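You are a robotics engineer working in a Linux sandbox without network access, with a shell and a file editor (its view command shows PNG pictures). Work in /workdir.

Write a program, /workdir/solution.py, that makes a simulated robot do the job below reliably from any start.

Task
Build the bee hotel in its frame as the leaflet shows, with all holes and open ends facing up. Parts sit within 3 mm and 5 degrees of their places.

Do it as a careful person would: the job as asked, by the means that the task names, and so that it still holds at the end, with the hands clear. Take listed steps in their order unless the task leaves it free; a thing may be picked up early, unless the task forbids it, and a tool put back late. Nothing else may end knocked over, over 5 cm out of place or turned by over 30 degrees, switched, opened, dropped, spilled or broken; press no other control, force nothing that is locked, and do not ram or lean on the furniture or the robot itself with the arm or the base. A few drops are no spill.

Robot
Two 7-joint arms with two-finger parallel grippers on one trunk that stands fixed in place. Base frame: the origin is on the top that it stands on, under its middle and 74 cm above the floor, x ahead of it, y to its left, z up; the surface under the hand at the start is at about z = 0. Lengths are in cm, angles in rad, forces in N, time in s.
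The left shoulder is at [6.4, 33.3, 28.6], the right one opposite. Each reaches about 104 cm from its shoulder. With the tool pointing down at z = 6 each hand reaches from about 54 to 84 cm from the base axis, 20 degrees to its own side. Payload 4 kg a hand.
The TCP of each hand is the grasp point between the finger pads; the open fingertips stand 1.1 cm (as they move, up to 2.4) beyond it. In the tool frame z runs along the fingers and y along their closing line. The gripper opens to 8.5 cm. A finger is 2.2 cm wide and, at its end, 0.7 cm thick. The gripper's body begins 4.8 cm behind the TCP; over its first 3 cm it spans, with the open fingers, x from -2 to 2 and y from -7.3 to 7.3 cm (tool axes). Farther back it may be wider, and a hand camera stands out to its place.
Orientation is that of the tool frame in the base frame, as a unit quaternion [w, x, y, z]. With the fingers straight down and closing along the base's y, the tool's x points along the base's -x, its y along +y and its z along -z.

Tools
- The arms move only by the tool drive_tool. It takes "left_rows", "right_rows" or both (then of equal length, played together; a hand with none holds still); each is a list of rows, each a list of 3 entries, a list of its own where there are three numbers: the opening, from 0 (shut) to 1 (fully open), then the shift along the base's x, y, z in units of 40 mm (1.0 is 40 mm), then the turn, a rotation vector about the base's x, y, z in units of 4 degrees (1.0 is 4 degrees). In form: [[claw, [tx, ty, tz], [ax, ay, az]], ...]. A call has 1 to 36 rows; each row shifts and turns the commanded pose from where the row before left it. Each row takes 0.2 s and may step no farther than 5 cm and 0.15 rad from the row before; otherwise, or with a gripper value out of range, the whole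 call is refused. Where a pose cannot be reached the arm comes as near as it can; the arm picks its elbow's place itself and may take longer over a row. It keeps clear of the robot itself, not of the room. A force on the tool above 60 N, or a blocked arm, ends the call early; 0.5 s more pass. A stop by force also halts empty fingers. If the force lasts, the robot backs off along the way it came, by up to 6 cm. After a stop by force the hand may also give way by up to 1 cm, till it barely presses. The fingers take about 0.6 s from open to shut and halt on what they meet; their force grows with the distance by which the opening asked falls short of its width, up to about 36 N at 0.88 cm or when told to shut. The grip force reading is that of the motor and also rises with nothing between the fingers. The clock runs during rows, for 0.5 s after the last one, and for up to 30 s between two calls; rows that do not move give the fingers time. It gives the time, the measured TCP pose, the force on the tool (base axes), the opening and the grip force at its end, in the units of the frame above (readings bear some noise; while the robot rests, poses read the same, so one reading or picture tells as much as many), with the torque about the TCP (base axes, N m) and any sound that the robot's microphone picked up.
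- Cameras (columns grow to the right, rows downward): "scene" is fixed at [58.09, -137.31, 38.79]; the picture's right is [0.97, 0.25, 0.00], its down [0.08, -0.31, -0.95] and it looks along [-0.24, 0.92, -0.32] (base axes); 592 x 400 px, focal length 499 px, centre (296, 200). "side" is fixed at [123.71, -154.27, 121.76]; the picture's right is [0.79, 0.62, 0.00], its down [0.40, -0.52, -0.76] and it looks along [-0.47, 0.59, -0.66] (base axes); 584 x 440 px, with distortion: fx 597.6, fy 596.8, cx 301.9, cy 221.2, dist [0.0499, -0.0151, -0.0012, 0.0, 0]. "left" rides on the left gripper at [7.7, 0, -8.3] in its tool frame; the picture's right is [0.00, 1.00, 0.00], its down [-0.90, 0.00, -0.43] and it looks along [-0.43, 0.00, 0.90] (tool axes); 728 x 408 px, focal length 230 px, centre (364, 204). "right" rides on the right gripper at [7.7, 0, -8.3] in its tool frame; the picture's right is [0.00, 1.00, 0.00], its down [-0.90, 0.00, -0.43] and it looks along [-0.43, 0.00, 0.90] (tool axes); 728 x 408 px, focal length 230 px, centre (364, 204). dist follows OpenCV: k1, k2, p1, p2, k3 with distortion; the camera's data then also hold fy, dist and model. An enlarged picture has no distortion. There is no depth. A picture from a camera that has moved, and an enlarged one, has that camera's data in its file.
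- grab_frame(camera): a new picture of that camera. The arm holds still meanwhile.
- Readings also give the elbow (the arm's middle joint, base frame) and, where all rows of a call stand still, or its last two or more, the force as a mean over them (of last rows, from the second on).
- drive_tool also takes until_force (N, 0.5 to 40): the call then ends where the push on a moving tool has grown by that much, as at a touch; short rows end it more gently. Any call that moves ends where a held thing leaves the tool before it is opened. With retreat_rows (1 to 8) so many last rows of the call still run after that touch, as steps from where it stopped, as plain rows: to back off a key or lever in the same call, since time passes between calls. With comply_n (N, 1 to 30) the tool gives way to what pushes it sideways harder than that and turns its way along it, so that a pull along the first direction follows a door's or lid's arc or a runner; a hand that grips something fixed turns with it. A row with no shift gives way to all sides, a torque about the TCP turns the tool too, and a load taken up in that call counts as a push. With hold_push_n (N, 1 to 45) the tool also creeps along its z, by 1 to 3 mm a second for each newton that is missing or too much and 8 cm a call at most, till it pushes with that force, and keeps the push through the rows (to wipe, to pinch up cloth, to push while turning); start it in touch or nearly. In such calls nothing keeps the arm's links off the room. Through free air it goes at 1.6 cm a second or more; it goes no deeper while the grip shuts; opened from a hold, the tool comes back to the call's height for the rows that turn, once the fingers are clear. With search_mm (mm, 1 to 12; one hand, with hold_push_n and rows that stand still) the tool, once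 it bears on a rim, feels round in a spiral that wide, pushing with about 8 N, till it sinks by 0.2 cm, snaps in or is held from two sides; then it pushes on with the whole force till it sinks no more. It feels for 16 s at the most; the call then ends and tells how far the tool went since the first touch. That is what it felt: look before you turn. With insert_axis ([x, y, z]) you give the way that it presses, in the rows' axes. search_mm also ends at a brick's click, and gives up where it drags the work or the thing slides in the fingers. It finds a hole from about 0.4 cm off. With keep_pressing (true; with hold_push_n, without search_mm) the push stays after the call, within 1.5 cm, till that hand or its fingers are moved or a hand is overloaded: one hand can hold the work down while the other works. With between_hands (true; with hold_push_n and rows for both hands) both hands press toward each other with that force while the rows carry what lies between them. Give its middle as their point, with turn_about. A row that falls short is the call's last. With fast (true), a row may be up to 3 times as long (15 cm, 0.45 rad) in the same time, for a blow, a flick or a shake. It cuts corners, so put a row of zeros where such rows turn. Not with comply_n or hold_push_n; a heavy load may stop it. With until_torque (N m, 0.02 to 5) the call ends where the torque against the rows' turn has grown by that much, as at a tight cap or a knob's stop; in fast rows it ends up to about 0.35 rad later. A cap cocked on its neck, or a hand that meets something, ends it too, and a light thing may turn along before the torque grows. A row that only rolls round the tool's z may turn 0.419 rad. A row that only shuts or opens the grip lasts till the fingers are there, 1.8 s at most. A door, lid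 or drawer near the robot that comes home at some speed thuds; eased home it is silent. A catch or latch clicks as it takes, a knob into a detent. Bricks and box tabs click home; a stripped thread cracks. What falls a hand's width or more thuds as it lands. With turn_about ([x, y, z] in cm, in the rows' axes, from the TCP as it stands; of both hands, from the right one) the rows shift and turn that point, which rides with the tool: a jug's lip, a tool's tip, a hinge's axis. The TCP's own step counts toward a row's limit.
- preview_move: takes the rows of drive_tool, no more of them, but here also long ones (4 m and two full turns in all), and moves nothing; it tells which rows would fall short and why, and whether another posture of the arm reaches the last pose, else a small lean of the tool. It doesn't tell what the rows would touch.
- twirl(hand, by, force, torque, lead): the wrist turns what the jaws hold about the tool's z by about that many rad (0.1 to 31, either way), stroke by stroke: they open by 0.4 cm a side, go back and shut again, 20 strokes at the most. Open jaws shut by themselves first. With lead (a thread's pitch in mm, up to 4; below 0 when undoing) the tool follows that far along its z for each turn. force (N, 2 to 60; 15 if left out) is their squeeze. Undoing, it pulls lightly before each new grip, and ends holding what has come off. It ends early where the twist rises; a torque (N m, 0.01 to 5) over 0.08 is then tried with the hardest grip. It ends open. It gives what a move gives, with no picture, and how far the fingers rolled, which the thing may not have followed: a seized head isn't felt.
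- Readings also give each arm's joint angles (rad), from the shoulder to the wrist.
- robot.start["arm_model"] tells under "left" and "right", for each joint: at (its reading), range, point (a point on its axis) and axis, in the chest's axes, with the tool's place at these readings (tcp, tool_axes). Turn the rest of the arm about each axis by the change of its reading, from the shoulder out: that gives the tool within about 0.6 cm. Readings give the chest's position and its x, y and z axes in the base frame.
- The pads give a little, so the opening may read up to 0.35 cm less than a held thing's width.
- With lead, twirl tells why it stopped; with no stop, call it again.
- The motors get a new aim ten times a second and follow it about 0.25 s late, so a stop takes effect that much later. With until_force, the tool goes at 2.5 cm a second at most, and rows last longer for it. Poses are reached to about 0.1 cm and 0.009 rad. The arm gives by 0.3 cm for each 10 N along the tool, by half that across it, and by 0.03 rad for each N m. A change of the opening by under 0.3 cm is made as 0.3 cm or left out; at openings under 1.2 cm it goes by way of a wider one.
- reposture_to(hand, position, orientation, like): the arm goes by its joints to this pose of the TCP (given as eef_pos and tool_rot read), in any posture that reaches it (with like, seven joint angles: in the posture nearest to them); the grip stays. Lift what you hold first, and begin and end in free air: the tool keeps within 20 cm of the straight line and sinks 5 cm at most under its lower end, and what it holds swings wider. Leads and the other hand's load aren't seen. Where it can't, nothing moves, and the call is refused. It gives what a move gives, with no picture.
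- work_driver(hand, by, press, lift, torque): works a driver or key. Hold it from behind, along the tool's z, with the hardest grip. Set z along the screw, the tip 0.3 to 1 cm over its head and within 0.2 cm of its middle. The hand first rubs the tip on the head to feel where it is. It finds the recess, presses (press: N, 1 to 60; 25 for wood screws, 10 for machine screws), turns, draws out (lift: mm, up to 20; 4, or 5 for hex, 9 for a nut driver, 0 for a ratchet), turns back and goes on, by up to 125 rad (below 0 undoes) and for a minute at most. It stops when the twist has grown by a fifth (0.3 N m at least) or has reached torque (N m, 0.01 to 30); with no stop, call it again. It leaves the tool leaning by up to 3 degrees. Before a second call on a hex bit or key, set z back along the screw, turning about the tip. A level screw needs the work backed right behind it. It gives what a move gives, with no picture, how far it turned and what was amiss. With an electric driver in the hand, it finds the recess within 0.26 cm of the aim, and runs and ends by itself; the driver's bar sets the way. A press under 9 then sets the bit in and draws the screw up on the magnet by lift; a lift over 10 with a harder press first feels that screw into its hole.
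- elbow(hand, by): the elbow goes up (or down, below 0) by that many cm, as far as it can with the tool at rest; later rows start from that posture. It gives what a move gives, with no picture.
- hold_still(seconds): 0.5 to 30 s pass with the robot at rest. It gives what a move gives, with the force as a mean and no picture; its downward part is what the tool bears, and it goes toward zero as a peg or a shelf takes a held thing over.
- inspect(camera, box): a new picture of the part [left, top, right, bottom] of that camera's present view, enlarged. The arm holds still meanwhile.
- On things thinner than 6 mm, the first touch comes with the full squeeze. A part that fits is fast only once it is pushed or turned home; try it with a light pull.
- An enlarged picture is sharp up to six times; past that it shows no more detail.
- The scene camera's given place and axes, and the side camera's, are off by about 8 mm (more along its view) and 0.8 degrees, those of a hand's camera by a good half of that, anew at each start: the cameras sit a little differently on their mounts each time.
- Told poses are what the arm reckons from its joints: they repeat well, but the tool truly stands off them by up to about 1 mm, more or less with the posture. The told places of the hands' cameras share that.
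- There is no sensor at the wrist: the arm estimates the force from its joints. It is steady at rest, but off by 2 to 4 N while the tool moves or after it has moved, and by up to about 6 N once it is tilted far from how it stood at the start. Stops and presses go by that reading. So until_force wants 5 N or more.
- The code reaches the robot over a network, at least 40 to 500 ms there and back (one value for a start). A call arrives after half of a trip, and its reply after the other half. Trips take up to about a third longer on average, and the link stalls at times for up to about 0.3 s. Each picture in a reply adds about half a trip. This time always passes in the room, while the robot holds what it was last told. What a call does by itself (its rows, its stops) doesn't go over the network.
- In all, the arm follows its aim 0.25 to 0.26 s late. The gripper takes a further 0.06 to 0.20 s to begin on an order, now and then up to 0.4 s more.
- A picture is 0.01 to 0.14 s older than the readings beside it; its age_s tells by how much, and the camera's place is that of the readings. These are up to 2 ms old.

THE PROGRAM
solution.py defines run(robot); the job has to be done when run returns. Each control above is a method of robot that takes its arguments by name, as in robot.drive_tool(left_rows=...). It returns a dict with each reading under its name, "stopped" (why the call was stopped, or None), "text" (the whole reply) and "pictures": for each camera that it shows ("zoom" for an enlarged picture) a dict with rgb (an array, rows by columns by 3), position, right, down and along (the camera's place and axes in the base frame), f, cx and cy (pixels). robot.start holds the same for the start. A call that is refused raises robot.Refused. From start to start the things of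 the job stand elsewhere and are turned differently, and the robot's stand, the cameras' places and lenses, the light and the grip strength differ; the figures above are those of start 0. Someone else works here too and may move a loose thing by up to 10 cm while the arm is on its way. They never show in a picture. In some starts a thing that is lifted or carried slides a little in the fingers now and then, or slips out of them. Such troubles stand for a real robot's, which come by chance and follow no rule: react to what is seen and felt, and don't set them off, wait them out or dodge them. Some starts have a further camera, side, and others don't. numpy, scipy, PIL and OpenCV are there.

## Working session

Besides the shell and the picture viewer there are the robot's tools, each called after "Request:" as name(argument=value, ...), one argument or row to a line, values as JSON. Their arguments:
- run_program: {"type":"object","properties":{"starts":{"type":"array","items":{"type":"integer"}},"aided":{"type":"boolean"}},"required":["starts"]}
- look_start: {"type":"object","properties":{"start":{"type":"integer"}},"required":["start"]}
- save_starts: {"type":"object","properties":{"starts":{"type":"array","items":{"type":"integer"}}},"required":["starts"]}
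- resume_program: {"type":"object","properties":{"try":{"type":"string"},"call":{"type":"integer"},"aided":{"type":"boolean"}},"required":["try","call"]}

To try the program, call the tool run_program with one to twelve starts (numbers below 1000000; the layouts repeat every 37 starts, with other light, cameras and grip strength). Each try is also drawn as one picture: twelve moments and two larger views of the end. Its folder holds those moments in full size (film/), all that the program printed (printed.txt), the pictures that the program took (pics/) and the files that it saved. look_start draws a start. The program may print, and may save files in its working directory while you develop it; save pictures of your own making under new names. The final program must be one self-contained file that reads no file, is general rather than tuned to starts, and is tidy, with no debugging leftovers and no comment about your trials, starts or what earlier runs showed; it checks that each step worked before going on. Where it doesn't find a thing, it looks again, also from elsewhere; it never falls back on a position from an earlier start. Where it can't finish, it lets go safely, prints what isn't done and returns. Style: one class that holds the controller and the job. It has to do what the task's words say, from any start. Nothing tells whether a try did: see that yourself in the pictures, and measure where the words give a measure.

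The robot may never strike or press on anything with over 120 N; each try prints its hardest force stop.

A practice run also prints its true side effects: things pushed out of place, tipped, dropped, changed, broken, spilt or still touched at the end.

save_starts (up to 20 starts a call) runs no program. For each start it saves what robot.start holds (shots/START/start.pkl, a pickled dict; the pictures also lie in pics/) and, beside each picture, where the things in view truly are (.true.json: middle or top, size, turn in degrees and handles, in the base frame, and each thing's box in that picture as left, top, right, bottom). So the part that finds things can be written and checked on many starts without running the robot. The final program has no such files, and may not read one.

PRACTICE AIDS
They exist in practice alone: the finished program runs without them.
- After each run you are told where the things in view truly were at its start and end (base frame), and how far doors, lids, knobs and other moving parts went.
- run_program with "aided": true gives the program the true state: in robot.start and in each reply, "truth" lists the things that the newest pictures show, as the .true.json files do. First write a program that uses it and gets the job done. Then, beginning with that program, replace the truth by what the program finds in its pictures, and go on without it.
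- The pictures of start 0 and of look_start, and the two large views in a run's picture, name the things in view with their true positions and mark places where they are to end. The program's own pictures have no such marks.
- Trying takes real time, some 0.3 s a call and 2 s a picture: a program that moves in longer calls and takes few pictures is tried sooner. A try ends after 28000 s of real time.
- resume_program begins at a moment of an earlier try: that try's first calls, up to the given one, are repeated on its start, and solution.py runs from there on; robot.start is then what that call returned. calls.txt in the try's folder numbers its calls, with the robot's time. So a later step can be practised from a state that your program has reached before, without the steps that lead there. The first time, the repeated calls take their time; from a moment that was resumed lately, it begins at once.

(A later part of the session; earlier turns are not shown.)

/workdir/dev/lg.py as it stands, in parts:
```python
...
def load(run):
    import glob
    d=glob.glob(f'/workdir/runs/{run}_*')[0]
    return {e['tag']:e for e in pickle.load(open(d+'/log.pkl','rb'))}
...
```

Request:
run_program(
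  starts=[41,43,46,47,48,49,50,51,52,53],
)

```text
start 41: the program ran to its end; ended at 1332 s after 618 calls; force stops 0; side effects: none; picture: runs/019_start41/film.png
truly, at the start (base frame, cm): grooved shelf board middle [41.5, -79.0, 3.6], turned 90.0 degrees; plain shelf board middle [36.5, -79.0, 3.6], turned 90.0 degrees; divider board middle [46.5, -83.7, 3.6], turned 90.0 degrees; drilled block middle [42.8, -23.6, 3.7], turned -2.0 degrees; roof board middle [31.5, -79.0, 5.0], turned 90.0 degrees; divider board middle [46.5, -74.3, 3.6], turned 90.0 degrees; drilled block middle [41.4, -15.5, 3.7], turned -138.0 degrees; roof board middle [26.5, -79.0, 5.0], turned 90.0 degrees; lacewing block middle [20.2, -12.5, 3.7], turned 171.0 degrees; cane plate middle [56.6, -74.2, 1.7], turned 91.0 degrees; thick bamboo cane middle [52.7, -21.8, 4.5], turned 62.0 degrees; thin bamboo cane middle [29.0, -29.5, 4.5], turned 90.0 degrees; thin bamboo cane middle [35.0, -23.7, 4.5], turned 90.0 degrees; thick bamboo cane middle [13.8, -33.1, 4.5], turned -112.0 degrees; thick bamboo cane middle [54.6, -33.4, 4.5], turned 99.0 degrees; thin bamboo cane middle [29.0, -17.9, 4.5], turned 90.0 degrees
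truly, at the end (base frame, cm): grooved shelf board middle [46.4, -48.9, 4.2], turned 90.0 degrees; plain shelf board middle [37.8, -48.9, 4.2], turned 90.0 degrees; divider board middle [49.4, -51.9, 4.2], turned -180.0 degrees; drilled block middle [49.4, -43.1, 4.9], turned -90.0 degrees; roof board middle [33.0, -42.6, 5.6], turned -125.0 degrees; divider board middle [49.3, -46.0, 4.2], turned -180.0 degrees; drilled block middle [49.3, -54.8, 4.9], turned -90.0 degrees; roof board middle [33.0, -55.4, 5.6], turned 125.0 degrees; lacewing block middle [49.4, -48.9, 4.9], turned 90.0 degrees; cane plate middle [42.2, -49.1, 7.3], turned 90.0 degrees; thick bamboo cane middle [44.0, -46.3, 5.7], turned -43.0 degrees; thin bamboo cane middle [44.1, -42.8, 5.7], turned 30.0 degrees; thin bamboo cane middle [40.4, -46.3, 5.7], turned -14.0 degrees; thick bamboo cane middle [44.1, -55.4, 5.7], turned 118.0 degrees; thick bamboo cane middle [40.3, -51.8, 5.7], turned 24.0 degrees; thin bamboo cane middle [44.1, -51.9, 5.7], turned -30.0 degrees
The bee hotel is built.

start 43: the program ran to its end; ended at 533 s after 291 calls; force stops 0; side effects: none; picture: runs/019_start43/film.png
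truly, at the start (base frame, cm): grooved shelf board middle [36.5, -84.0, 3.6], turned 90.0 degrees; plain shelf board middle [31.5, -84.0, 3.6], turned 90.0 degrees; divider board middle [41.5, -88.7, 3.6], turned 90.0 degrees; drilled block middle [17.6, -33.2, 3.7], turned 79.0 degrees; roof board middle [26.5, -84.0, 5.0], turned 90.0 degrees; divider board middle [41.5, -79.3, 3.6], turned 90.0 degrees; drilled block middle [34.6, -6.6, 3.7], turned -67.0 degrees; roof board middle [21.5, -84.0, 5.0], turned 90.0 degrees; lacewing block middle [11.7, -21.1, 3.7], turned -120.0 degrees; cane plate middle [51.5, -77.6, 1.7], turned 99.0 degrees; thick bamboo cane middle [15.4, -42.4, 4.5], turned -160.0 degrees; thin bamboo cane middle [24.0, -34.5, 4.5], turned 90.0 degrees; thin bamboo cane middle [30.0, -28.7, 4.5], turned 90.0 degrees; thick bamboo cane middle [34.0, -33.9, 4.5], turned -135.0 degrees; thick bamboo cane middle [40.0, -25.8, 4.5], turned -64.0 degrees; thin bamboo cane middle [24.0, -22.9, 4.5], turned 90.0 degrees
truly, at the end (base frame, cm): grooved shelf board middle [41.4, -54.0, 4.2], turned 90.0 degrees; plain shelf board middle [32.8, -54.0, 4.2], turned 90.0 degrees; divider board middle [44.5, -56.9, 4.2], turned 180.0 degrees; drilled block middle [44.4, -48.1, 4.9], turned 90.0 degrees; roof board middle [26.5, -84.0, 5.0], turned 90.0 degrees; divider board middle [44.4, -51.1, 4.2], turned -180.0 degrees; drilled block middle [44.3, -59.9, 4.9], turned 91.0 degrees; roof board middle [21.5, -84.0, 5.0], turned 90.0 degrees; lacewing block middle [36.1, -11.1, 3.7], turned 173.0 degrees; cane plate middle [51.5, -77.6, 1.7], turned 99.0 degrees; thick bamboo cane middle [15.4, -42.4, 4.5], turned -160.0 degrees; thin bamboo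 cane middle [24.0, -34.5, 4.5], turned 90.0 degrees; thin bamboo cane middle [30.0, -28.7, 4.5], turned 90.0 degrees; thick bamboo cane middle [34.0, -33.9, 4.5], turned -135.0 degrees; thick bamboo cane middle [40.0, -25.8, 4.5], turned -64.0 degrees; thin bamboo cane middle [24.0, -22.9, 4.5], turned 90.0 degrees
Stopping: it found no way there; nothing moved
Not done: lacewing block, cane plate, thick cane, thick cane, thick cane, thick cane, thin cane, thin cane, thin cane, thin cane, log, roof board, roof board

start 46: the program ran to its end; ended at 1290 s after 638 calls; force stops 0; side effects: none; picture: runs/019_start46/film.png
truly, at the start (base frame, cm): grooved shelf board middle [31.5, -79.0, 3.6], turned 90.0 degrees; plain shelf board middle [26.5, -79.0, 3.6], turned 90.0 degrees; divider board middle [36.5, -83.7, 3.6], turned 90.0 degrees; drilled block middle [42.4, -13.7, 3.7], turned 28.0 degrees; roof board middle [21.5, -79.0, 5.0], turned 90.0 degrees; divider board middle [36.5, -74.3, 3.6], turned 90.0 degrees; drilled block middle [47.9, -38.2, 3.7], turned 115.0 degrees; roof board middle [16.5, -79.0, 5.0], turned 90.0 degrees; lacewing block middle [35.4, -30.5, 3.7], turned 0.0 degrees; cane plate middle [45.6, -82.5, 1.7], turned 80.0 degrees; thick bamboo cane middle [13.6, -26.5, 4.5], turned -70.0 degrees; thin bamboo cane middle [19.0, -29.5, 4.5], turned 90.0 degrees; thin bamboo cane middle [25.0, -23.7, 4.5], turned 90.0 degrees; thick bamboo cane middle [30.8, -20.1, 4.5], turned -66.0 degrees; thick bamboo cane middle [34.7, -4.8, 4.5], turned 13.0 degrees; thin bamboo cane middle [19.0, -17.9, 4.5], turned 90.0 degrees
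truly, at the end (base frame, cm): grooved shelf board middle [36.5, -48.9, 4.2], turned 90.0 degrees; plain shelf board middle [27.8, -48.9, 4.2], turned 90.0 degrees; divider board middle [39.4, -51.8, 4.2], turned -180.0 degrees; drilled block middle [39.4, -54.7, 4.9], turned -89.0 degrees; roof board middle [23.0, -42.5, 5.6], turned -125.0 degrees; divider board middle [39.4, -45.9, 4.2], turned 180.0 degrees; drilled block middle [39.4, -43.0, 4.9], turned 90.0 degrees; roof board middle [23.1, -55.4, 5.6], turned 125.0 degrees; lacewing block middle [39.4, -48.8, 4.9], turned -90.0 degrees; cane plate middle [32.3, -48.9, 7.3], turned 90.0 degrees; thick bamboo cane middle [34.1, -55.2, 5.7], turned -100.0 degrees; thin bamboo cane middle [34.2, -42.6, 5.7], turned -15.0 degrees; thin bamboo cane middle [34.2, -51.8, 5.7], turned -30.0 degrees; thick bamboo cane middle [34.1, -46.2, 5.7], turned 173.0 degrees; thick bamboo cane middle [30.3, -51.8, 5.7], turned -107.0 degrees; thin bamboo cane middle [30.5, -55.2, 5.7], turned -44.0 degrees
The bee hotel is built.

start 47: the program ran to its end; ended at 1425 s after 667 calls; force stops 0; side effects: none; picture: runs/019_start47/film.png
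truly, at the start (base frame, cm): grooved shelf board middle [41.5, -84.0, 3.6], turned 90.0 degrees; plain shelf board middle [36.5, -84.0, 3.6], turned 90.0 degrees; divider board middle [46.5, -88.7, 3.6], turned 90.0 degrees; drilled block middle [15.3, -42.4, 3.7], turned 48.0 degrees; roof board middle [31.5, -84.0, 5.0], turned 90.0 degrees; divider board middle [46.5, -79.3, 3.6], turned 90.0 degrees; drilled block middle [30.7, -11.5, 3.7], turned 19.0 degrees; roof board middle [26.5, -84.0, 5.0], turned 90.0 degrees; lacewing block middle [48.0, -12.1, 3.7], turned 169.0 degrees; cane plate middle [55.6, -78.3, 1.7], turned 97.0 degrees; thick bamboo cane middle [55.8, -34.4, 4.5], turned 96.0 degrees; thin bamboo cane middle [29.0, -34.5, 4.5], turned 90.0 degrees; thin bamboo cane middle [35.0, -28.7, 4.5], turned 90.0 degrees; thick bamboo cane middle [35.1, -38.3, 4.5], turned 20.0 degrees; thick bamboo cane middle [56.4, -47.1, 4.5], turned 11.0 degrees; thin bamboo cane middle [29.0, -22.9, 4.5], turned 90.0 degrees
truly, at the end (base frame, cm): grooved shelf board middle [46.4, -54.0, 4.2], turned 90.0 degrees; plain shelf board middle [37.7, -54.0, 4.2], turned 90.0 degrees; divider board middle [49.3, -56.9, 4.2], turned -180.0 degrees; drilled block middle [49.3, -48.2, 4.9], turned 90.0 degrees; roof board middle [32.9, -47.5, 5.6], turned -125.0 degrees; divider board middle [49.4, -51.1, 4.2], turned 180.0 degrees; drilled block middle [49.3, -60.0, 4.9], turned -90.0 degrees; roof board middle [32.9, -60.4, 5.6], turned 125.0 degrees; lacewing block middle [49.3, -54.0, 4.9], turned 90.0 degrees; cane plate middle [42.2, -54.0, 7.3], turned 90.0 degrees; thick bamboo cane middle [43.9, -51.3, 5.7], turned 6.0 degrees; thin bamboo cane middle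 [44.1, -56.8, 5.7], turned 180.0 degrees; thin bamboo cane middle [44.1, -47.7, 5.7], turned 29.0 degrees; thick bamboo cane middle [43.9, -60.4, 5.7], turned 19.0 degrees; thick bamboo cane middle [40.3, -56.8, 5.7], turned -64.0 degrees; thin bamboo cane middle [40.3, -60.3, 5.7], turned -31.0 degrees
The bee hotel is built.

start 48: the program ran to its end; ended at 1391 s after 669 calls; force stops 0; side effects: none; picture: runs/019_start48/film.png
truly, at the start (base frame, cm): grooved shelf board middle [41.5, -79.0, 3.6], turned 90.0 degrees; plain shelf board middle [36.5, -79.0, 3.6], turned 90.0 degrees; divider board middle [46.5, -83.7, 3.6], turned 90.0 degrees; drilled block middle [17.3, -39.1, 3.7], turned 164.0 degrees; roof board middle [31.5, -79.0, 5.0], turned 90.0 degrees; divider board middle [46.5, -74.3, 3.6], turned 90.0 degrees; drilled block middle [21.9, -3.5, 3.7], turned -55.0 degrees; roof board middle [26.5, -79.0, 5.0], turned 90.0 degrees; lacewing block middle [18.4, -28.2, 3.7], turned -22.0 degrees; cane plate middle [55.7, -78.2, 1.7], turned 90.0 degrees; thick bamboo cane middle [42.1, -22.8, 4.5], turned 116.0 degrees; thin bamboo cane middle [29.0, -29.5, 4.5], turned 90.0 degrees; thin bamboo cane middle [35.0, -23.7, 4.5], turned 90.0 degrees; thick bamboo cane middle [39.4, -16.4, 4.5], turned -167.0 degrees; thick bamboo cane middle [11.5, -26.6, 4.5], turned -6.0 degrees; thin bamboo cane middle [29.0, -17.9, 4.5], turned 90.0 degrees
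truly, at the end (base frame, cm): grooved shelf board middle [46.4, -49.0, 4.2], turned 90.0 degrees; plain shelf board middle [37.8, -49.0, 4.2], turned 90.0 degrees; divider board middle [49.4, -51.9, 4.2], turned 180.0 degrees; drilled block middle [49.3, -43.1, 4.9], turned -90.0 degrees; roof board middle [33.0, -42.5, 5.6], turned -125.0 degrees; divider board middle [49.4, -46.0, 4.2], turned -180.0 degrees; drilled block middle [49.4, -54.9, 4.9], turned -89.0 degrees; roof board middle [33.0, -55.4, 5.6], turned 125.0 degrees; lacewing block middle [49.4, -49.1, 4.9], turned 90.0 degrees; cane plate middle [42.2, -49.0, 7.3], turned 90.0 degrees; thick bamboo cane middle [40.3, -51.8, 5.7], turned 27.0 degrees; thin bamboo cane middle [44.1, -42.8, 5.7], turned 30.0 degrees; thin bamboo cane middle [40.4, -46.2, 5.7], turned -15.0 degrees; thick bamboo cane middle [44.0, -46.3, 5.7], turned 74.0 degrees; thick bamboo cane middle [44.0, -55.4, 5.7], turned -101.0 degrees; thin bamboo cane middle [44.1, -51.9, 5.7], turned -34.0 degrees
the thin cane slipped out of the fingers; looking for it
the roof board slipped out of the fingers; looking for it
The bee hotel is built.

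start 49: the program ran to its end; ended at 1487 s after 671 calls; force stops 0; side effects: none; picture: runs/019_start49/film.png
truly, at the start (base frame, cm): grooved shelf board middle [41.5, -79.0, 3.6], turned 90.0 degrees; plain shelf board middle [36.5, -79.0, 3.6], turned 90.0 degrees; divider board middle [46.5, -83.7, 3.6], turned 90.0 degrees; drilled block middle [19.9, -37.4, 3.7], turned -176.0 degrees; roof board middle [31.5, -79.0, 5.0], turned 90.0 degrees; divider board middle [46.5, -74.3, 3.6], turned 90.0 degrees; drilled block middle [50.1, -27.7, 3.7], turned 112.0 degrees; roof board middle [26.5, -79.0, 5.0], turned 90.0 degrees; lacewing block middle [17.3, -28.7, 3.7], turned 162.0 degrees; cane plate middle [55.8, -75.3, 1.7], turned 102.0 degrees; thick bamboo cane middle [24.4, -27.1, 4.5], turned -164.0 degrees; thin bamboo cane middle [29.0, -29.5, 4.5], turned 90.0 degrees; thin bamboo cane middle [35.0, -23.7, 4.5], turned 90.0 degrees; thick bamboo cane middle [22.1, -8.5, 4.5], turned -111.0 degrees; thick bamboo cane middle [38.9, -8.5, 4.5], turned 8.0 degrees; thin bamboo cane middle [29.0, -17.9, 4.5], turned 90.0 degrees
truly, at the end (base frame, cm): grooved shelf board middle [46.3, -49.1, 4.2], turned 90.0 degrees; plain shelf board middle [37.7, -49.0, 4.2], turned 90.0 degrees; divider board middle [49.3, -52.0, 4.2], turned -179.0 degrees; drilled block middle [49.3, -43.1, 4.9], turned 90.0 degrees; roof board middle [33.0, -42.6, 5.6], turned -125.0 degrees; divider board middle [49.2, -46.1, 4.2], turned -180.0 degrees; drilled block middle [49.2, -54.9, 4.9], turned 90.0 degrees; roof board middle [32.9, -55.5, 5.6], turned 125.0 degrees; lacewing block middle [49.3, -48.9, 4.9], turned 90.0 degrees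; cane plate middle [42.0, -49.0, 7.3], turned 90.0 degrees; thick bamboo cane middle [43.9, -55.4, 5.7], turned -74.0 degrees; thin bamboo cane middle [43.9, -42.7, 5.7], turned 30.0 degrees; thin bamboo cane middle [40.2, -46.2, 5.7], turned -15.0 degrees; thick bamboo cane middle [40.2, -51.8, 5.7], turned 114.0 degrees; thick bamboo cane middle [40.3, -42.6, 5.7], turned -22.0 degrees; thin bamboo cane middle [43.8, -51.8, 5.7], turned -31.0 degrees
The bee hotel is built.

start 50: the program ran to its end; ended at 1443 s after 633 calls; force stops 0; side effects: none; picture: runs/019_start50/film.png
truly, at the start (base frame, cm): grooved shelf board middle [41.5, -79.0, 3.6], turned 90.0 degrees; plain shelf board middle [36.5, -79.0, 3.6], turned 90.0 degrees; divider board middle [46.5, -83.7, 3.6], turned 90.0 degrees; drilled block middle [23.3, -26.4, 3.7], turned 81.0 degrees; roof board middle [31.5, -79.0, 5.0], turned 90.0 degrees; divider board middle [46.5, -74.3, 3.6], turned 90.0 degrees; drilled block middle [56.0, -24.3, 3.7], turned -13.0 degrees; roof board middle [26.5, -79.0, 5.0], turned 90.0 degrees; lacewing block middle [56.8, -9.2, 3.7], turned -56.0 degrees; cane plate middle [55.7, -81.7, 1.7], turned 99.0 degrees; thick bamboo cane middle [48.1, -26.6, 4.5], turned 32.0 degrees; thin bamboo cane middle [29.0, -29.5, 4.5], turned 90.0 degrees; thin bamboo cane middle [35.0, -23.7, 4.5], turned 90.0 degrees; thick bamboo cane middle [14.6, -23.4, 4.5], turned 177.0 degrees; thick bamboo cane middle [42.2, -28.9, 4.5], turned 51.0 degrees; thin bamboo cane middle [29.0, -17.9, 4.5], turned 90.0 degrees
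truly, at the end (base frame, cm): grooved shelf board middle [46.4, -49.0, 4.2], turned 90.0 degrees; plain shelf board middle [37.8, -49.0, 4.2], turned 90.0 degrees; divider board middle [49.4, -51.9, 4.2], turned -180.0 degrees; drilled block middle [49.3, -43.1, 4.9], turned -90.0 degrees; roof board middle [33.0, -42.6, 5.6], turned -125.0 degrees; divider board middle [49.4, -46.1, 4.2], turned -180.0 degrees; drilled block middle [49.4, -54.8, 4.9], turned -89.0 degrees; roof board middle [33.0, -55.4, 5.6], turned 125.0 degrees; lacewing block middle [49.3, -48.9, 4.9], turned -90.0 degrees; cane plate middle [42.2, -49.0, 7.3], turned 90.0 degrees; thick bamboo cane middle [43.9, -46.2, 5.7], turned -74.0 degrees; thin bamboo cane middle [44.0, -42.7, 5.7], turned 31.0 degrees; thin bamboo cane middle [40.3, -46.3, 5.7], turned -15.0 degrees; thick bamboo cane middle [44.0, -55.3, 5.7], turned 158.0 degrees; thick bamboo cane middle [40.3, -42.7, 5.7], turned -25.0 degrees; thin bamboo cane middle [44.0, -51.8, 5.7], turned -30.0 degrees
The bee hotel is built.

start 51: the program ran to its end; ended at 805 s after 420 calls; force stops 0; side effects: none; picture: runs/019_start51/film.png
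truly, at the start (base frame, cm): grooved shelf board middle [31.5, -84.0, 3.6], turned 90.0 degrees; plain shelf board middle [26.5, -84.0, 3.6], turned 90.0 degrees; divider board middle [36.5, -88.7, 3.6], turned 90.0 degrees; drilled block middle [37.3, -35.3, 3.7], turned 121.0 degrees; roof board middle [21.5, -84.0, 5.0], turned 90.0 degrees; divider board middle [36.5, -79.3, 3.6], turned 90.0 degrees; drilled block middle [36.3, -24.8, 3.7], turned -127.0 degrees; roof board middle [16.5, -84.0, 5.0], turned 90.0 degrees; lacewing block middle [19.3, -7.9, 3.7], turned -112.0 degrees; cane plate middle [44.0, -80.8, 1.7], turned 92.0 degrees; thick bamboo cane middle [12.9, -37.3, 4.5], turned 100.0 degrees; thin bamboo cane middle [19.0, -34.5, 4.5], turned 90.0 degrees; thin bamboo cane middle [25.0, -28.7, 4.5], turned 90.0 degrees; thick bamboo cane middle [4.9, -41.0, 4.5], turned -43.0 degrees; thick bamboo cane middle [48.8, -39.2, 4.5], turned -155.0 degrees; thin bamboo cane middle [19.0, -22.9, 4.5], turned 90.0 degrees
truly, at the end (base frame, cm): grooved shelf board middle [36.3, -53.9, 4.2], turned 90.0 degrees; plain shelf board middle [27.7, -54.0, 4.2], turned 90.0 degrees; divider board middle [39.3, -56.8, 4.2], turned -180.0 degrees; drilled block middle [39.3, -48.0, 4.9], turned 90.0 degrees; roof board middle [21.5, -84.0, 5.0], turned 90.0 degrees; divider board middle [39.3, -51.0, 4.2], turned 180.0 degrees; drilled block middle [39.4, -59.7, 4.9], turned 90.0 degrees; roof board middle [16.5, -84.0, 5.0], turned 90.0 degrees; lacewing block middle [39.3, -53.8, 4.9], turned 90.0 degrees; cane plate middle [32.0, -53.9, 7.3], turned 90.0 degrees; thick bamboo cane middle [12.9, -37.3, 4.5], turned 100.0 degrees; thin bamboo cane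 middle [19.0, -34.5, 4.5], turned 90.0 degrees; thin bamboo cane middle [25.0, -28.7, 4.5], turned 90.0 degrees; thick bamboo cane middle [4.9, -41.0, 4.5], turned -43.0 degrees; thick bamboo cane middle [30.2, -56.7, 5.7], turned 145.0 degrees; thin bamboo cane middle [19.0, -22.9, 4.5], turned 90.0 degrees
Stopping: the thick cane could not be set in its place
Not done: thick cane, thick cane, thick cane, thin cane, thin cane, thin cane, thin cane, log, roof board, roof board

start 52: the program ran to its end; ended at 1384 s after 694 calls; force stops 0; side effects: none; picture: runs/019_start52/film.png
truly, at the start (base frame, cm): grooved shelf board middle [36.5, -74.0, 3.6], turned 90.0 degrees; plain shelf board middle [31.5, -74.0, 3.6], turned 90.0 degrees; divider board middle [41.5, -78.7, 3.6], turned 90.0 degrees; drilled block middle [43.7, -20.1, 3.7], turned -36.0 degrees; roof board middle [26.5, -74.0, 5.0], turned 90.0 degrees; divider board middle [41.5, -69.3, 3.6], turned 90.0 degrees; drilled block middle [35.6, -6.2, 3.7], turned -83.0 degrees; roof board middle [21.5, -74.0, 5.0], turned 90.0 degrees; lacewing block middle [40.3, 5.6, 3.7], turned -99.0 degrees; cane plate middle [51.4, -77.6, 1.7], turned 97.0 degrees; thick bamboo cane middle [17.0, -19.9, 4.5], turned -129.0 degrees; thin bamboo cane middle [24.0, -24.5, 4.5], turned 90.0 degrees; thin bamboo cane middle [30.0, -18.7, 4.5], turned 90.0 degrees; thick bamboo cane middle [19.4, -5.2, 4.5], turned -61.0 degrees; thick bamboo cane middle [16.5, -41.7, 4.5], turned 151.0 degrees; thin bamboo cane middle [24.0, -12.9, 4.5], turned 90.0 degrees
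truly, at the end (base frame, cm): grooved shelf board middle [41.5, -43.9, 4.2], turned 90.0 degrees; plain shelf board middle [32.9, -43.9, 4.2], turned 90.0 degrees; divider board middle [44.4, -46.9, 4.2], turned -180.0 degrees; drilled block middle [44.5, -49.8, 4.9], turned -89.0 degrees; roof board middle [28.1, -37.5, 5.6], turned -124.0 degrees; divider board middle [44.4, -41.0, 4.2], turned -180.0 degrees; drilled block middle [44.4, -38.0, 4.9], turned -90.0 degrees; roof board middle [28.1, -50.3, 5.6], turned 125.0 degrees; lacewing block middle [44.4, -44.0, 4.9], turned 91.0 degrees; cane plate middle [37.3, -43.8, 7.3], turned 90.0 degrees; thick bamboo cane middle [35.5, -37.5, 5.7], turned 142.0 degrees; thin bamboo cane middle [39.1, -37.5, 5.7], turned 15.0 degrees; thin bamboo cane middle [35.5, -41.1, 5.7], turned -15.0 degrees; thick bamboo cane middle [39.2, -41.1, 5.7], turned 149.0 degrees; thick bamboo cane middle [39.2, -50.2, 5.7], turned -134.0 degrees; thin bamboo cane middle [35.5, -50.2, 5.7], turned -45.0 degrees
The bee hotel is built.

start 53: the program ran to its end; ended at 172 s after 84 calls; force stops 0; side effects: none; picture: runs/019_start53/film.png
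truly, at the start (base frame, cm): grooved shelf board middle [36.5, -74.0, 3.6], turned 90.0 degrees; plain shelf board middle [31.5, -74.0, 3.6], turned 90.0 degrees; divider board middle [41.5, -78.7, 3.6], turned 90.0 degrees; drilled block middle [6.3, -20.4, 3.7], turned 16.0 degrees; roof board middle [26.5, -74.0, 5.0], turned 90.0 degrees; divider board middle [41.5, -69.3, 3.6], turned 90.0 degrees; drilled block middle [39.5, 0.0, 3.7], turned 121.0 degrees; roof board middle [21.5, -74.0, 5.0], turned 90.0 degrees; lacewing block middle [43.3, -16.8, 3.7], turned -104.0 degrees; cane plate middle [51.8, -69.3, 1.7], turned 96.0 degrees; thick bamboo cane middle [42.1, -26.5, 4.5], turned 54.0 degrees; thin bamboo cane middle [24.0, -24.5, 4.5], turned 90.0 degrees; thin bamboo cane middle [30.0, -18.7, 4.5], turned 90.0 degrees; thick bamboo cane middle [15.5, -49.6, 4.5], turned 87.0 degrees; thick bamboo cane middle [51.5, -16.6, 4.5], turned 137.0 degrees; thin bamboo cane middle [24.0, -12.9, 4.5], turned 90.0 degrees
truly, at the end (base frame, cm): grooved shelf board middle [41.4, -44.0, 4.2], turned 90.0 degrees; plain shelf board middle [29.5, -67.7, 3.6], turned 90.0 degrees; divider board middle [41.5, -78.7, 3.6], turned 90.0 degrees; drilled block middle [6.3, -20.4, 3.7], turned 16.0 degrees; roof board middle [26.1, -74.0, 5.0], turned 90.0 degrees; divider board middle [41.5, -69.3, 3.6], turned 90.0 degrees; drilled block middle [39.5, 0.0, 3.7], turned 121.0 degrees; roof board middle [21.5, -74.0, 5.0], turned 90.0 degrees; lacewing block middle [43.3, -16.8, 3.7], turned -104.0 degrees; cane plate middle [51.8, -69.3, 1.7], turned 96.0 degrees; thick bamboo cane middle [42.1, -26.5, 4.5], turned 54.0 degrees; thin bamboo cane middle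 [24.0, -24.5, 4.5], turned 90.0 degrees; thin bamboo cane middle [30.0, -18.7, 4.5], turned 90.0 degrees; thick bamboo cane middle [15.5, -49.6, 4.5], turned 87.0 degrees; thick bamboo cane middle [51.5, -16.6, 4.5], turned 137.0 degrees; thin bamboo cane middle [24.0, -12.9, 4.5], turned 90.0 degrees
the plain shelf slipped out of the fingers; looking for it
Stopping: the plain shelf can't be gripped as it lies
Not done: plain shelf, divider, divider, drilled block, drilled block, lacewing block, cane plate, thick cane, thick cane, thick cane, thick cane, thin cane, thin cane, thin cane, thin cane, log, roof board, roof board
```

```bash
cd /workdir/dev; python rep.py 019 | grep -v 'in hand.*[^D] #' | cut -c1-110 | head -120
```

```text
##### 41
11  in hand [ 1.52 -0.03 -1.37 -0.03 15.4 0.04] (0.97,65) (0.83,47) SLID #159
##### 43
0  entry 0.81 [-0.04 -0.05 -0.09 -0.12 -0.04 0.19] #22
2  in hand [ 0.06 0.07 0.47 -0.41 2.04 -0.14] (0.76,76) (0.81,69) SLID #52
4  in hand [-0.04 -0.03 0.54 0.16 -0.06 0.38] (0.93,185) (0.90,202) SLID #82
5  in hand [ 0.3 -0.03 0.29 0.16 0.37 0.23] (0.94,189) (0.93,167) SLID #99
6 ! short [-17.95 29.17 -0.06] [-0.08 0.05 13.67] [ 1.11 0.91 1.11 1.79 -0.86 1.44 0.19] #112
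6 ! carry stopped None [ 36.58 -11.04 9.62] [ 0.3 0.6 -1.4] #112
6 ! short [-17.77 29.35 -0.76] [-0.55 0.03 34. ] [ 1.11 0.91 1.12 1.79 -0.86 1.44 0.19] #114
6 ! carry stopped None [ 36.57 -11. 9.79] [ 0.7 -0.3 -2.3] #114
6 ! short [-0.01 0. -1.76] [0. 0. 0.] [ 1.11 0.91 1.12 1.79 -0.86 1.44 0.19] #116
6 ! carry stopped None [ 36.56 -11. 9.79] [ 0.9 -0.4 -2.2] #116
6 ! short [-0.01 -0.03 -2.68] [-0. 0. 0.] [ 1.11 0.91 1.12 1.79 -0.85 1.44 0.19] #118
6 ! carry stopped None [ 36.55 -11.03 9.87] [ 0.4 -0.4 -2.7] #118
6 ! short [ 0. 0. -3.7] [-0. -0. 0.] [ 1.11 0.91 1.12 1.79 -0.85 1.44 0.19] #120
6 ! carry stopped None [ 36.55 -11.03 9.86] [ 0.3 -0.5 -2.6] #120
6 ! short [ 0. 0. -4.7] [ 0. -0. -0.] [ 1.11 0.91 1.12 1.79 -0.85 1.44 0.19] #122
6 ! carry stopped None [ 36.55 -11.03 9.86] [ 0.5 -0.6 -2.7] #122
6 ! short [ 0. 0. -5.7] [-0. -0. -0.] [ 1.11 0.91 1.12 1.79 -0.85 1.44 0.19] #124
6 ! carry stopped None [ 36.55 -11.03 9.86] [ 0.5 -0.6 -2.6] #124
6 ! short [ 0. 0. -6.69] [0. 0. 0.] [ 1.11 0.91 1.12 1.79 -0.85 1.44 0.19] #126
6 ! carry stopped None [ 36.55 -11.03 9.86] [ 0.5 -0.6 -2.6] #126
6 ! short [ 0. 0. -10.03] [0. 0. 0.] [ 1.11 0.91 1.12 1.79 -0.85 1.44 0.19] #128
6 ! set down [ 41. -34. 0.] [0. 0. 1.] [ 34.57 -1.99 8.35 32.12 10.67 -18.33] #130
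6 ! short [-4. 23.17 -9.99] [ -0.4 0.81 141.95] [ 1.11 0.91 1.12 1.79 -0.85 1.44 0.19] #130
6 ! set down [ 41. -33. 0.] [0. 0. 1.] [ 35.4 -0.47 8.35 150.6 11.02 18.12] #130
6 ! short [-4.85 22.26 -9.99] [-0.69 0.05 21.95] [ 1.11 0.91 1.12 1.79 -0.85 1.44 0.19] #130
6 ! set down [ 43. -33. 0.] [0. 0. 1.] [ 36.62 -0.49 8.35 45.62 14.66 -15.33] #130
6 ! short [-6.07 22.28 -9.99] [ -0.47 0.71 126.95] [ 1.11 0.91 1.12 1.79 -0.85 1.44 0.19] #130
6 ! set down [ 45. -33. 0.] [0. 0. 1.] [ 38.55 -0.3 8.35 30.43 10.13 -18.64] #130
6 ! short [-8. 22.17 -9.99] [ -0.4 0.81 141.95] [ 1.11 0.91 1.12 1.79 -0.85 1.44 0.19] #130
6 ! short [-8. 22.17 0.31] [ -0.39 0.8 141.96] [ 1.11 0.91 1.12 1.79 -0.85 1.44 0.19] #132
6 ! down 0.00 [ -8.93 21.95 0.56 -0.25 0.84 141.97] #132
6 ! short [ 0.01 -0.01 -3.9 ] [0. 0. 0.] [ 1.11 0.9 1.11 1.79 -0.85 1.43 0.19] #132
6 ! short [ 0.49 0.01 -2.69] [ -3.92 21.03 -36.88] [ 1.11 0.9 1.11 1.79 -0.85 1.44 0.19] #132
6 ! unwind [ 1.11 0.9 1.11 1.79 -0.85 1.44 0.19] #132
6 ! short [ -9.44 21.96 -22.09] [ 1.5 20.99 -7.96] [ 1.11 0.9 1.11 1.79 -0.85 1.44 0.19] #132
6 FAILED Refused('it found no way there; nothing moved') #132
6 ! short [ 0. 0. -16.51] [0. 0. 0.] [ 1.11 0.9 1.11 1.79 -0.85 1.44 0.19] #132
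##### 46
0  entry 0.77 [ 0.02 -0.07 -0.13 -0.07 -0.13 0.2 ] #22
0  entry 0.62 [ 0.07 0.01 -0.28 -0.01 -0.13 -0.14] #26
##### 47
0  entry 0.81 [ 0. -0.06 -0.09 -0.14 0.01 0.14] #22
5 ! unwind [ 1.22 0.26 2.07 2.41 -0.3 0.88 -2.18] #89
5  seen drilled block [ 0.28 -0.16 0.19] (0.16,197) #91
5 ! take failed [ 0.32 -0.13 -0.03] #91
5 ! unwind [-1.68 0.35 -1.66 2.25 0.43 0.97 0.82] #99
12  in hand [-0.69 -0.03 0.37 -0.22 -1.9 -0. ] (0.92,71) (0.74,65) SLID #192
14  in hand [-0.79 -0.03 0.31 -0.2 -2.92 -0. ] (0.90,71) (0.58,66) SLID #224
14  in hand [-0.14 -0.01 0. -0.21 -0.54 -0. ] (0.96,70) (0.87,55) SLID #230
16  check [ 0.06 -0.01 0.13 0.12 0.11 -0. ] (0.72,104) #267
##### 48
1  in hand [ 1.24 0.01 0.75 -0.57 -6.34 -0.08] (0.77,90) (0.66,166) SLID #33
1  in hand [ 3.7 -0.04 1.04 -0.18 -6.21 -0.03] (0.94,76) (1.00,127) SLID #37
13  in hand [ 0.04 -0.03 1.22 -0.32 1. 0. ] (0.65,72) (0.77,73) SLID #193
14  in hand [-0.1 -0.1 1.69 0.17 -0.51 0. ] (0.57,52) (0.69,51) SLID #206
14  lost in path of 2 foot [ 34.67 -12.08 2.18] #206
14 LOST ST [ 34.86 -12.08  12.57] #206
14  in hand [-0.05 -0.06 1.14 -0.05 -0.9 0. ] (0.95,72) (0.72,66) SLID #216
16  in hand [ 0.48 -0.17 1.38 0.76 0.63 0.01] (0.97,116) (0.85,83) SLID #246
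17  lost in path of 38 foot [ 22.36 -74.43 3.93] #263
17 LOST ST [ 22.4  -74.43  12.03] #263
##### 49
2  entry 0.69 [-0.04 -0. -0.21 0.46 -0.08 -0.01] #52
4  gone drilled block [0.08 0.28 1.57] (0.08,197) #75
4 ! unwind [-0.59 0.48 -1.42 2.09 0.55 1.05 0.76] #83
13  in hand [-0.4 -0.03 0.16 -0.19 -1.85 0. ] (0.92,71) (0.80,61) SLID #210
##### 50
0  entry 0.78 [-0.02 -0.08 -0.12 -0.23 0. 0.02] #22
11  in hand [ 0.78 -0. -0.41 -0.23 6.1 0.11] (0.88,82) (0.91,62) SLID #165
14 ! carry stopped stopped in row 16 (right hand): the force on the tool changed by as much as was asked; the 
##### 51
0  entry 0.83 [-0.06 -0.03 -0.07 0.06 0.43 0.13] #22
9 ! short [ 0.03 12.72 0.04] [ 25.47 9.68 -17.29] [ 1.19 0.17 -0.66 2.4 0.18 0.62 -0.21] #137
9 ! unwind [ 1.19 0.17 -0.66 2.4 0.18 0.62 -0.21] #137
9 ! short [ 0.23 14.18 2.51] [ 25.21 9.8 -15.82] [ 0.99 0.15 -0.86 2.31 0.18 0.74 -0.16] #137
9 ! short [ 0.15 14.3 3.82] [ 25.09 9.97 -16.03] [ 0.98 0.15 -0.86 2.31 0.17 0.74 -0.15] #138
9 ! short [ 0.15 14.29 7.13] [ 25.09 9.97 -16.03] [ 0.98 0.15 -0.86 2.31 0.17 0.74 -0.15] #138
9 ! take failed [ -0.17 -14.32 -7.13] #139
9 ! short [ 0.15 14.3 3.82] [ 25.09 9.97 -16.03] [ 0.98 0.15 -0.86 2.31 0.17 0.74 -0.15] #139
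9 ! short [ 0.17 14.33 2.48] [ 25.09 9.97 -16.03] [ 0.98 0.15 -0.86 2.31 0.17 0.74 -0.15] #139
9 ! unwind [ 0.98 0.15 -0.86 2.31 0.17 0.74 -0.15] #139
9 ! short [ 0.16 14.43 2.48] [ 25.08 10.01 -15.88] [ 0.99 0.15 -0.85 2.31 0.17 0.74 -0.15] #139
9 ! short [ 0.12 14.47 3.81] [ 24.99 10.03 -16.06] [ 0.99 0.15 -0.85 2.31 0.17 0.74 -0.15] #140
9 ! short [ 0.12 14.47 7.13] [ 24.99 10.03 -16.06] [ 0.99 0.15 -0.85 2.31 0.17 0.74 -0.15] #140
9 ! take failed [ -0.12 -14.5 -7.13] #141
9 ! short [ 0.12 14.47 3.81] [ 24.99 10.03 -16.06] [ 0.99 0.15 -0.85 2.31 0.17 0.74 -0.15] #141
9 ! short [ 0.12 14.5 2.48] [ 24.99 10.03 -16.06] [ 0.99 0.15 -0.85 2.31 0.17 0.74 -0.15] #141
9 ! unwind [ 0.99 0.15 -0.85 2.31 0.17 0.74 -0.15] #141
9 ! short [ 0.16 14.43 2.48] [ 25.31 9.74 -15.79] [ 0.99 0.15 -0.85 2.31 0.18 0.74 -0.16] #141
9 ! short [ 0.21 14.39 3.82] [ 25.23 9.76 -15.97] [ 0.99 0.15 -0.85 2.31 0.18 0.74 -0.15] #142
9 ! short [ 0.21 14.39 7.13] [ 25.23 9.76 -15.97] [ 0.99 0.15 -0.85 2.31 0.18 0.74 -0.15] #142
9 ! take failed [ -0.21 -14.37 -7.13] #143
9 ! short [ 0.21 14.39 3.82] [ 25.24 9.74 -16.06] [ 0.99 0.15 -0.85 2.31 0.18 0.74 -0.15] #143
9 ! short [ 0.22 14.37 2.48] [ 25.23 9.76 -15.97] [ 0.99 0.15 -0.85 2.31 0.18 0.74 -0.15] #143
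9 ! unwind [ 0.99 0.15 -0.85 2.31 0.18 0.74 -0.15] #143
9 ! short [ 0.21 14.28 2.44] [ 25.05 9.77 -15.74] [ 1. 0.15 -0.84 2.31 0.17 0.74 -0.15] #143
9 ! short [ 0.15 14.11 3.79] [ 24.62 10.13 -15.95] [ 0.98 0.15 -0.84 2.31 0.16 0.74 -0.13] #144
9 ! short [ 0.15 14.1 7.1 ] [ 24.62 10.13 -15.95] [ 0.98 0.15 -0.84 2.31 0.16 0.74 -0.13] #144
9 ! take failed [ -0.19 -14.16 -7.1 ] #145
9 ! short [ 0.15 14.1 3.79] [ 24.62 10.13 -15.95] [ 0.98 0.15 -0.84 2.31 0.16 0.74 -0.13] #145
9 ! short [ 0.19 14.16 2.46] [ 24.62 10.13 -15.95] [ 0.99 0.15 -0.84 2.31 0.16 0.74 -0.13] #145
9 ! unwind [ 0.99 0.15 -0.84 2.31 0.16 0.74 -0.13] #145
9 ! short [ 0.27 14.51 2.48] [ 25.25 10.01 -16.03] [ 0.99 0.15 -0.84 2.31 0.17 0.74 -0.14] #145
9 ! short [ 0.24 14.24 3.82] [ 24.52 9.9 -16.08] [ 0.99 0.15 -0.84 2.31 0.16 0.75 -0.14] #146
9 ! short [ 0.2 14.16 7.02] [ 24.52 9.9 -16.08] [ 1. 0.16 -0.84 2.31 0.17 0.74 -0.15] #146
9 ! take failed [ -0.22 -14.18 -7.02] #147
9 ! short [ 0.2 14.17 3.72] [ 24.52 9.9 -16.08] [ 1. 0.16 -0.84 2.31 0.17 0.74 -0.15] #147
9 ! short [ 0.22 14.19 2.39] [ 24.52 9.9 -16.08] [ 1. 0.16 -0.84 2.31 0.17 0.74 -0.15] #147
9 ! unwind [ 1. 0.16 -0.84 2.31 0.17 0.74 -0.15] #147
9 ! short [ 0.13 14.41 2.42] [ 25. 9.94 -15.7 ] [ 1. 0.16 -0.84 2.31 0.18 0.74 -0.15] #147
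9 ! short [ 0.1 14.52 3.76] [ 25.02 9.91 -15.86] [ 1. 0.16 -0.84 2.31 0.18 0.74 -0.15] #148
9 ! short [ 0.1 14.52 7.07] [ 25.02 9.91 -15.86] [ 1. 0.16 -0.84 2.31 0.18 0.74 -0.15] #148
9 ! take failed [ -0.11 -14.49 -7.07] #149
9 ! short [ 0.1 14.52 3.76] [ 25.02 9.91 -15.86] [ 1. 0.16 -0.84 2.31 0.18 0.74 -0.15] #149
9 ! short [ 0.11 14.49 2.42] [ 25.02 9.91 -15.86] [ 1. 0.16 -0.84 2.31 0.18 0.74 -0.15] #149
9 ! unwind [ 1. 0.16 -0.84 2.31 0.18 0.74 -0.15] #149
9 ! short [ 0.21 14.36 2.52] [ 25.37 10.13 -15.7 ] [ 0.99 0.14 -0.84 2.32 0.16 0.73 -0.13] #149
```

```bash
cd /workdir/runs; ls 019_start43; head -c 600 019_start43/calls.txt; echo ...; sed -n '236,250p' 019_start43/calls.txt | cut -c1-260; cd ../dev; cat tr.py | head -20; python tr.py 019_start43 step6 0 14 | cut -c1-220
```

```text
calls.txt
film
film.png
log.pkl
notes.txt
pics
printed.txt
solution.py
trace.pkl
1 1.5 s drive_tool
2 2.3 s drive_tool
3 5.0 s drive_tool
4 5.1 s grab_frame
5 7.6 s drive_tool
6 7.7 s grab_frame
7 10.2 s drive_tool
8 10.3 s grab_frame
9 12.8 s drive_tool
10 12.9 s grab_frame
11 15.4 s drive_tool
12 15.6 s grab_frame
13 18.2 s drive_tool
14 18.3 s grab_frame
15 20.8 s drive_tool
16 20.9 s grab_frame
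17 23.4 s drive_tool
18 23.5 s grab_frame
19 30.2 s drive_tool
20 30.4 s grab_frame
21 34.7 s drive_tool
22 34.8 s grab_frame
23 39.1 s drive_tool
24 39.2 s grab_frame
25 43.3 s drive_tool
26 43.4 s grab_frame
27 61.0 s inspect
28 68.4 s drive_tool
29 68.5 s grab_frame
30 71.0 s...
236 463.5 s drive_tool
237 463.6 s grab_frame
238 463.8 s inspect
239 467.4 s drive_tool
240 469.2 s drive_tool
241 470.4 s drive_tool
242 472.0 s drive_tool
243 472.1 s grab_frame
244 477.2 s drive_tool
245 477.3 s grab_frame
246 479.3 s drive_tool
247 480.9 s drive_tool
248 481.0 s grab_frame
249 482.5 s drive_tool
250 497.1 s drive_tool
import pickle,sys,numpy as np
np.set_printoptions(precision=2,suppress=True,linewidth=200)
T=pickle.load(open(f'/workdir/runs/{sys.argv[1]}/trace.pkl','rb'))
rows=[t for t in T if t[0]==sys.argv[2]]
a,b=(int(x) for x in sys.argv[3:5]) if sys.argv[3:] else (0,99)
for t in rows[a:b]: print(t[1],t[2] or '',t[3],t[4],'err',t[5],t[6].round(1),'F',t[7],'gap',t[8],'J',np.array(t[9]),(t[10] or '')[:70])
20  477.2 [11.9, -20.54, 12.96] err [0.   0.03 0.04] [-0.3 -0.3 -0.1] F [0.3, 0.6, -0.4] gap 8.52 J [ 0.84  0.26 -0.29  2.4   0.06  0.87 -0.14] 
2 {'until_force': 15} 479.3 [11.85, -20.67, 10.38] err [-0.02 -0.    0.01] [0.1 0.1 0.2] F [1.0, -1.1, 0.8] gap 6.0 J [ 0.85  0.34 -0.28  2.44  0.09  0.74 -0.16] 
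5 {'until_force': 12} 480.9 [11.84, -20.65, 8.46] err [-0.03  0.02 -0.03] [0.1 0.1 0.2] F [1.5, 0.2, -0.4] gap 6.0 J [ 0.88  0.41 -0.27  2.46  0.12  0.66 -0.19] 
2  482.5 [11.85, -20.64, 8.48] err [-0.02  0.03 -0.01] [0.2 0.3 0.2] F [1.5, -0.1, -0.4] gap 4.83 J [ 0.87  0.41 -0.27  2.46  0.12  0.66 -0.19] 
101 {'until_force': 15} 502.2 [36.58, -11.04, 9.62] err [-15.42  43.53  -7.26] [-0.   0.1 81.9] F [0.3, 0.6, -1.4] gap 4.83 J [ 1.11  0.91  1.11  1.79 -0.86  1.44  0.19] 
62 {'until_force': 15} 504.2 [36.57, -11.0, 9.79] err [-15.4   43.49  -7.96] [-0.5  0.3 81.6] F [0.7, -0.3, -2.3] gap 4.83 J [ 1.11  0.91  1.11  1.79 -0.85  1.44  0.19] 
2 {'until_force': 15} 506.2 [36.56, -11.0, 9.79] err [-0.01  0.   -1.76] [0. 0. 0.] F [0.9, -0.4, -2.2] gap 4.83 J [ 1.11  0.91  1.11  1.79 -0.85  1.44  0.19] 
2 {'until_force': 15} 508.3 [36.55, -11.03, 9.87] err [-0.01 -0.03 -2.68] [-0.  0.  0.] F [0.4, -0.4, -2.7] gap 4.83 J [ 1.11  0.91  1.11  1.79 -0.85  1.44  0.19] 
3 {'until_force': 15} 510.5 [36.55, -11.03, 9.86] err [ 0.   0.  -3.7] [-0. -0.  0.] F [0.3, -0.5, -2.6] gap 4.83 J [ 1.11  0.91  1.11  1.79 -0.85  1.44  0.19] 
4 {'until_force': 15} 512.5 [36.55, -11.03, 9.86] err [ 0.   0.  -4.7] [ 0. -0. -0.] F [0.5, -0.6, -2.7] gap 4.83 J [ 1.11  0.91  1.11  1.79 -0.85  1.44  0.19] 
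4 {'until_force': 15} 514.6 [36.55, -11.03, 9.86] err [ 0.   0.  -5.7] [-0. -0. -0.] F [0.5, -0.6, -2.6] gap 4.83 J [ 1.11  0.91  1.11  1.79 -0.85  1.44  0.19] 
5 {'until_force': 15} 516.8 [36.55, -11.03, 9.86] err [ 0.    0.   -6.69] [0. 0. 0.] F [0.5, -0.6, -2.6] gap 4.83 J [ 1.11  0.91  1.11  1.79 -0.85  1.44  0.19] 
12 {'until_force': 20} 518.6 [36.55, -11.03, 9.86] err [  0.     0.   -10.03] [0. 0. 0.] F [0.4, -0.5, -2.5] gap 4.83 J [ 1.11  0.91  1.11  1.79 -0.85  1.44  0.19] 
33  520.6 [36.55, -11.03, 9.86] err [-4.   23.17 -9.99] [ -0.4   0.8 141.9] F [0.6, -0.5, -2.6] gap 4.83 J [ 1.11  0.91  1.11  1.79 -0.85  1.44  0.19] 
```

```bash
cd /workdir/dev; python rep.py 019 52 53 | cut -c1-130; grep -E 'pick|rescue' ../runs/019_start51/notes.txt | tail -3;  grep -E 'pick|way' ../runs/019_start43/notes.txt | sed -n '13,16p'; tail -12 ../runs/019_start53/notes.txt | cut -c1-150
```

```text
##### 52
0  entry 0.88 [-0.01 -0.03 -0.02 -0. -0.06 0.09] #22
0  in hand [-0.35 0.01 -0.2 -0.22 -5.41 -0.25] (0.92,107) (0.94,186) SLID #28
2  in hand [ 0.13 0.03 -0.08 0.17 0.18 0.24] (0.74,71) (0.92,71) #52
13  in hand [ 0.02 0.01 -0.17 -0.08 -0.6 0.03] (0.87,63) (0.70,40) SLID #195
16  gone log [-0.02 -0.01 -0. ] (0.06,118) #235
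18  entry 0.82 [-0.03 -0. -0.08 -0.23 0.4 -0.03] #283
##### 53
0  in hand [ 0.32 0.01 -0.12 -0.68 4. 0.1 ] (0.97,79) (0.84,167) SLID #24
1  lost in path of 12 foot [ 32.02 -65.98 5.16] #33
1 LOST OST [ 31.99 -65.92  11.71] #33
1 FAILED RuntimeError("the plain shelf can't be gripped as it lies") #37
pick thick cane 10.52 [  1.37 -23.89  -0.  ] [ 10.65 117.06   8.97 182.94  -1.38  26.96] #159
pick thick cane 10.52 [  1.35 -23.91  -0.  ] [ 10.64 117.19   8.97 182.81  -1.32  26.97] #161
pick thick cane 10.52 [  1.36 -23.94  -0.  ] [ 10.61 117.22   8.97 182.78  -1.31  26.97] #163
  way [(4, 8.4), (8, 8.4)] #82
pick drilled block 13.22 [ 17.59 -33.14   0.  ] [ 12.16  -1.17   8.49 170.33   4.03  23.66] #91
pick drilled block 13.22 [ 17.6  -33.22   0.  ] [ 12.18  -1.56   8.49 170.81   3.83  23.69] #93
  way [(1, 3.7), (3, 10.1), (16, 5.4), (9, 8.4), (8, 8.5)] #95
== step 1 t 130.10 #29
pick plain shelf 5.63 [ 31.5  -74.11   0.6 ] [ 48.38 -58.18   7.24 148.15  -0.    -0.  ] #29
  seen plain shelf [ 0.05  0.14 -0.  ] (1.00,106) #30
  seen plain shelf [-0.01 -0.01 -0.01] (0.98,90) #31
    gap 1.01 #31
  way [(1, 3.8), (11, 5.4), (19, 8.4), (4, 8.4)] #31
    across (0.96,887) #33
    in hand [ 0.08  0.01 -0.08 -0.61  0.19 -0.  ] (0.92,80) (0.99,153)  #33
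  lost in path of 12 foot [ 32.02 -65.98   5.16] #33
LOST [ 31.99 -65.92  11.71] #33
  locate plain shelf [ 29.46 -67.73   3.73] [-0.87  0.    0.49] 0.93 #37
FAILED RuntimeError("the plain shelf can't be gripped as it lies") #37
```

```bash
cd /workdir; cp -r src dev/src_019; cat > solution.py <<'EOF'
import numpy as np
def run(robot):
    s=robot.start; print(s['text'][:1500])
    print({k:v for k,v in s.items() if 'elbow' in k})
    up=[[0.0,[0,0,0.5],[0,0,0]]]*3
    print('PREV',robot.preview_move(right_rows=up)['text'][:700])
    r=robot.drive_tool(right_rows=up); print('DRIVE',r['stopped'],r['text'][:500])
    for by in (5,-5):
        try:
            r=robot.elbow(hand='right',by=by); print('ELBOW',r['text'][:250],r['right_elbow'],r['right_joint angles'])
        except robot.Refused as e: print('refused',e)
    r=robot.drive_tool(right_rows=up); print('DRIVE',r['right_eef_pos'],r['text'][:200])
EOF
python - <<'EOF'
import pickle,numpy as np,json,glob
s=pickle.load(open('/workdir/shots/0/start.pkl','rb')) if glob.glob('/workdir/shots/0/start.pkl') else pickle.load(open(glob.glob('/workdir/shots/*/start.pkl')[0],'rb'))
print(json.dumps(s['arm_model']['right']))
EOF
cat dev/truth.py; ls shots
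```

```text
{"at": [-0.26738, 0.15725, 0.43162, 1.56085, -0.06615, 1.43676, -2.43927], "range": [[-3.05433, 3.05433], [-2.19911, 2.19911], [-3.05433, 3.05433], [0.03491, 2.53073], [-3.05433, 3.05433], [-2.04204, 2.04204], [-3.05433, 3.05433]], "point": [[6.0, -33.0, -12.83], [5.86, -33.52, 0.0], [8.87, -35.0, 20.78], [12.45, -35.39, 41.52], [28.62, -48.25, 38.72], [36.64, -55.03, 37.31], [36.67, -55.03, 20.57]], "axis": [[0.0, 0.0, 1.0], [0.2642, 0.9645, 0.0], [-0.1511, 0.0414, -0.9877], [0.6385, 0.7668, -0.0655], [-0.7561, 0.6409, 0.1324], [0.6466, 0.7629, 0.0], [-0.0009, 0.0008, 1.0]], "slides": [false, false, false, false, false, false, false], "tcp": [36.68, -55.04, 6.36], "tool_axes": [[-1.0, 0.0007, -0.0009], [0.0007, 1.0, -0.0008], [0.0009, -0.0008, -1.0]]}
import json,glob,pickle,numpy as np
def truth(s):
    T={}
    for f in glob.glob(f'/workdir/shots/{s%37}/pics/*.true.json'):
        for t in json.load(open(f))['things']: T[(t['name'],tuple(t['centre']))]=t
    return list(T.values())
0
1
10
11
12
13
14
15
16
17
18
19
2
3
4
5
6
7
8
9
```

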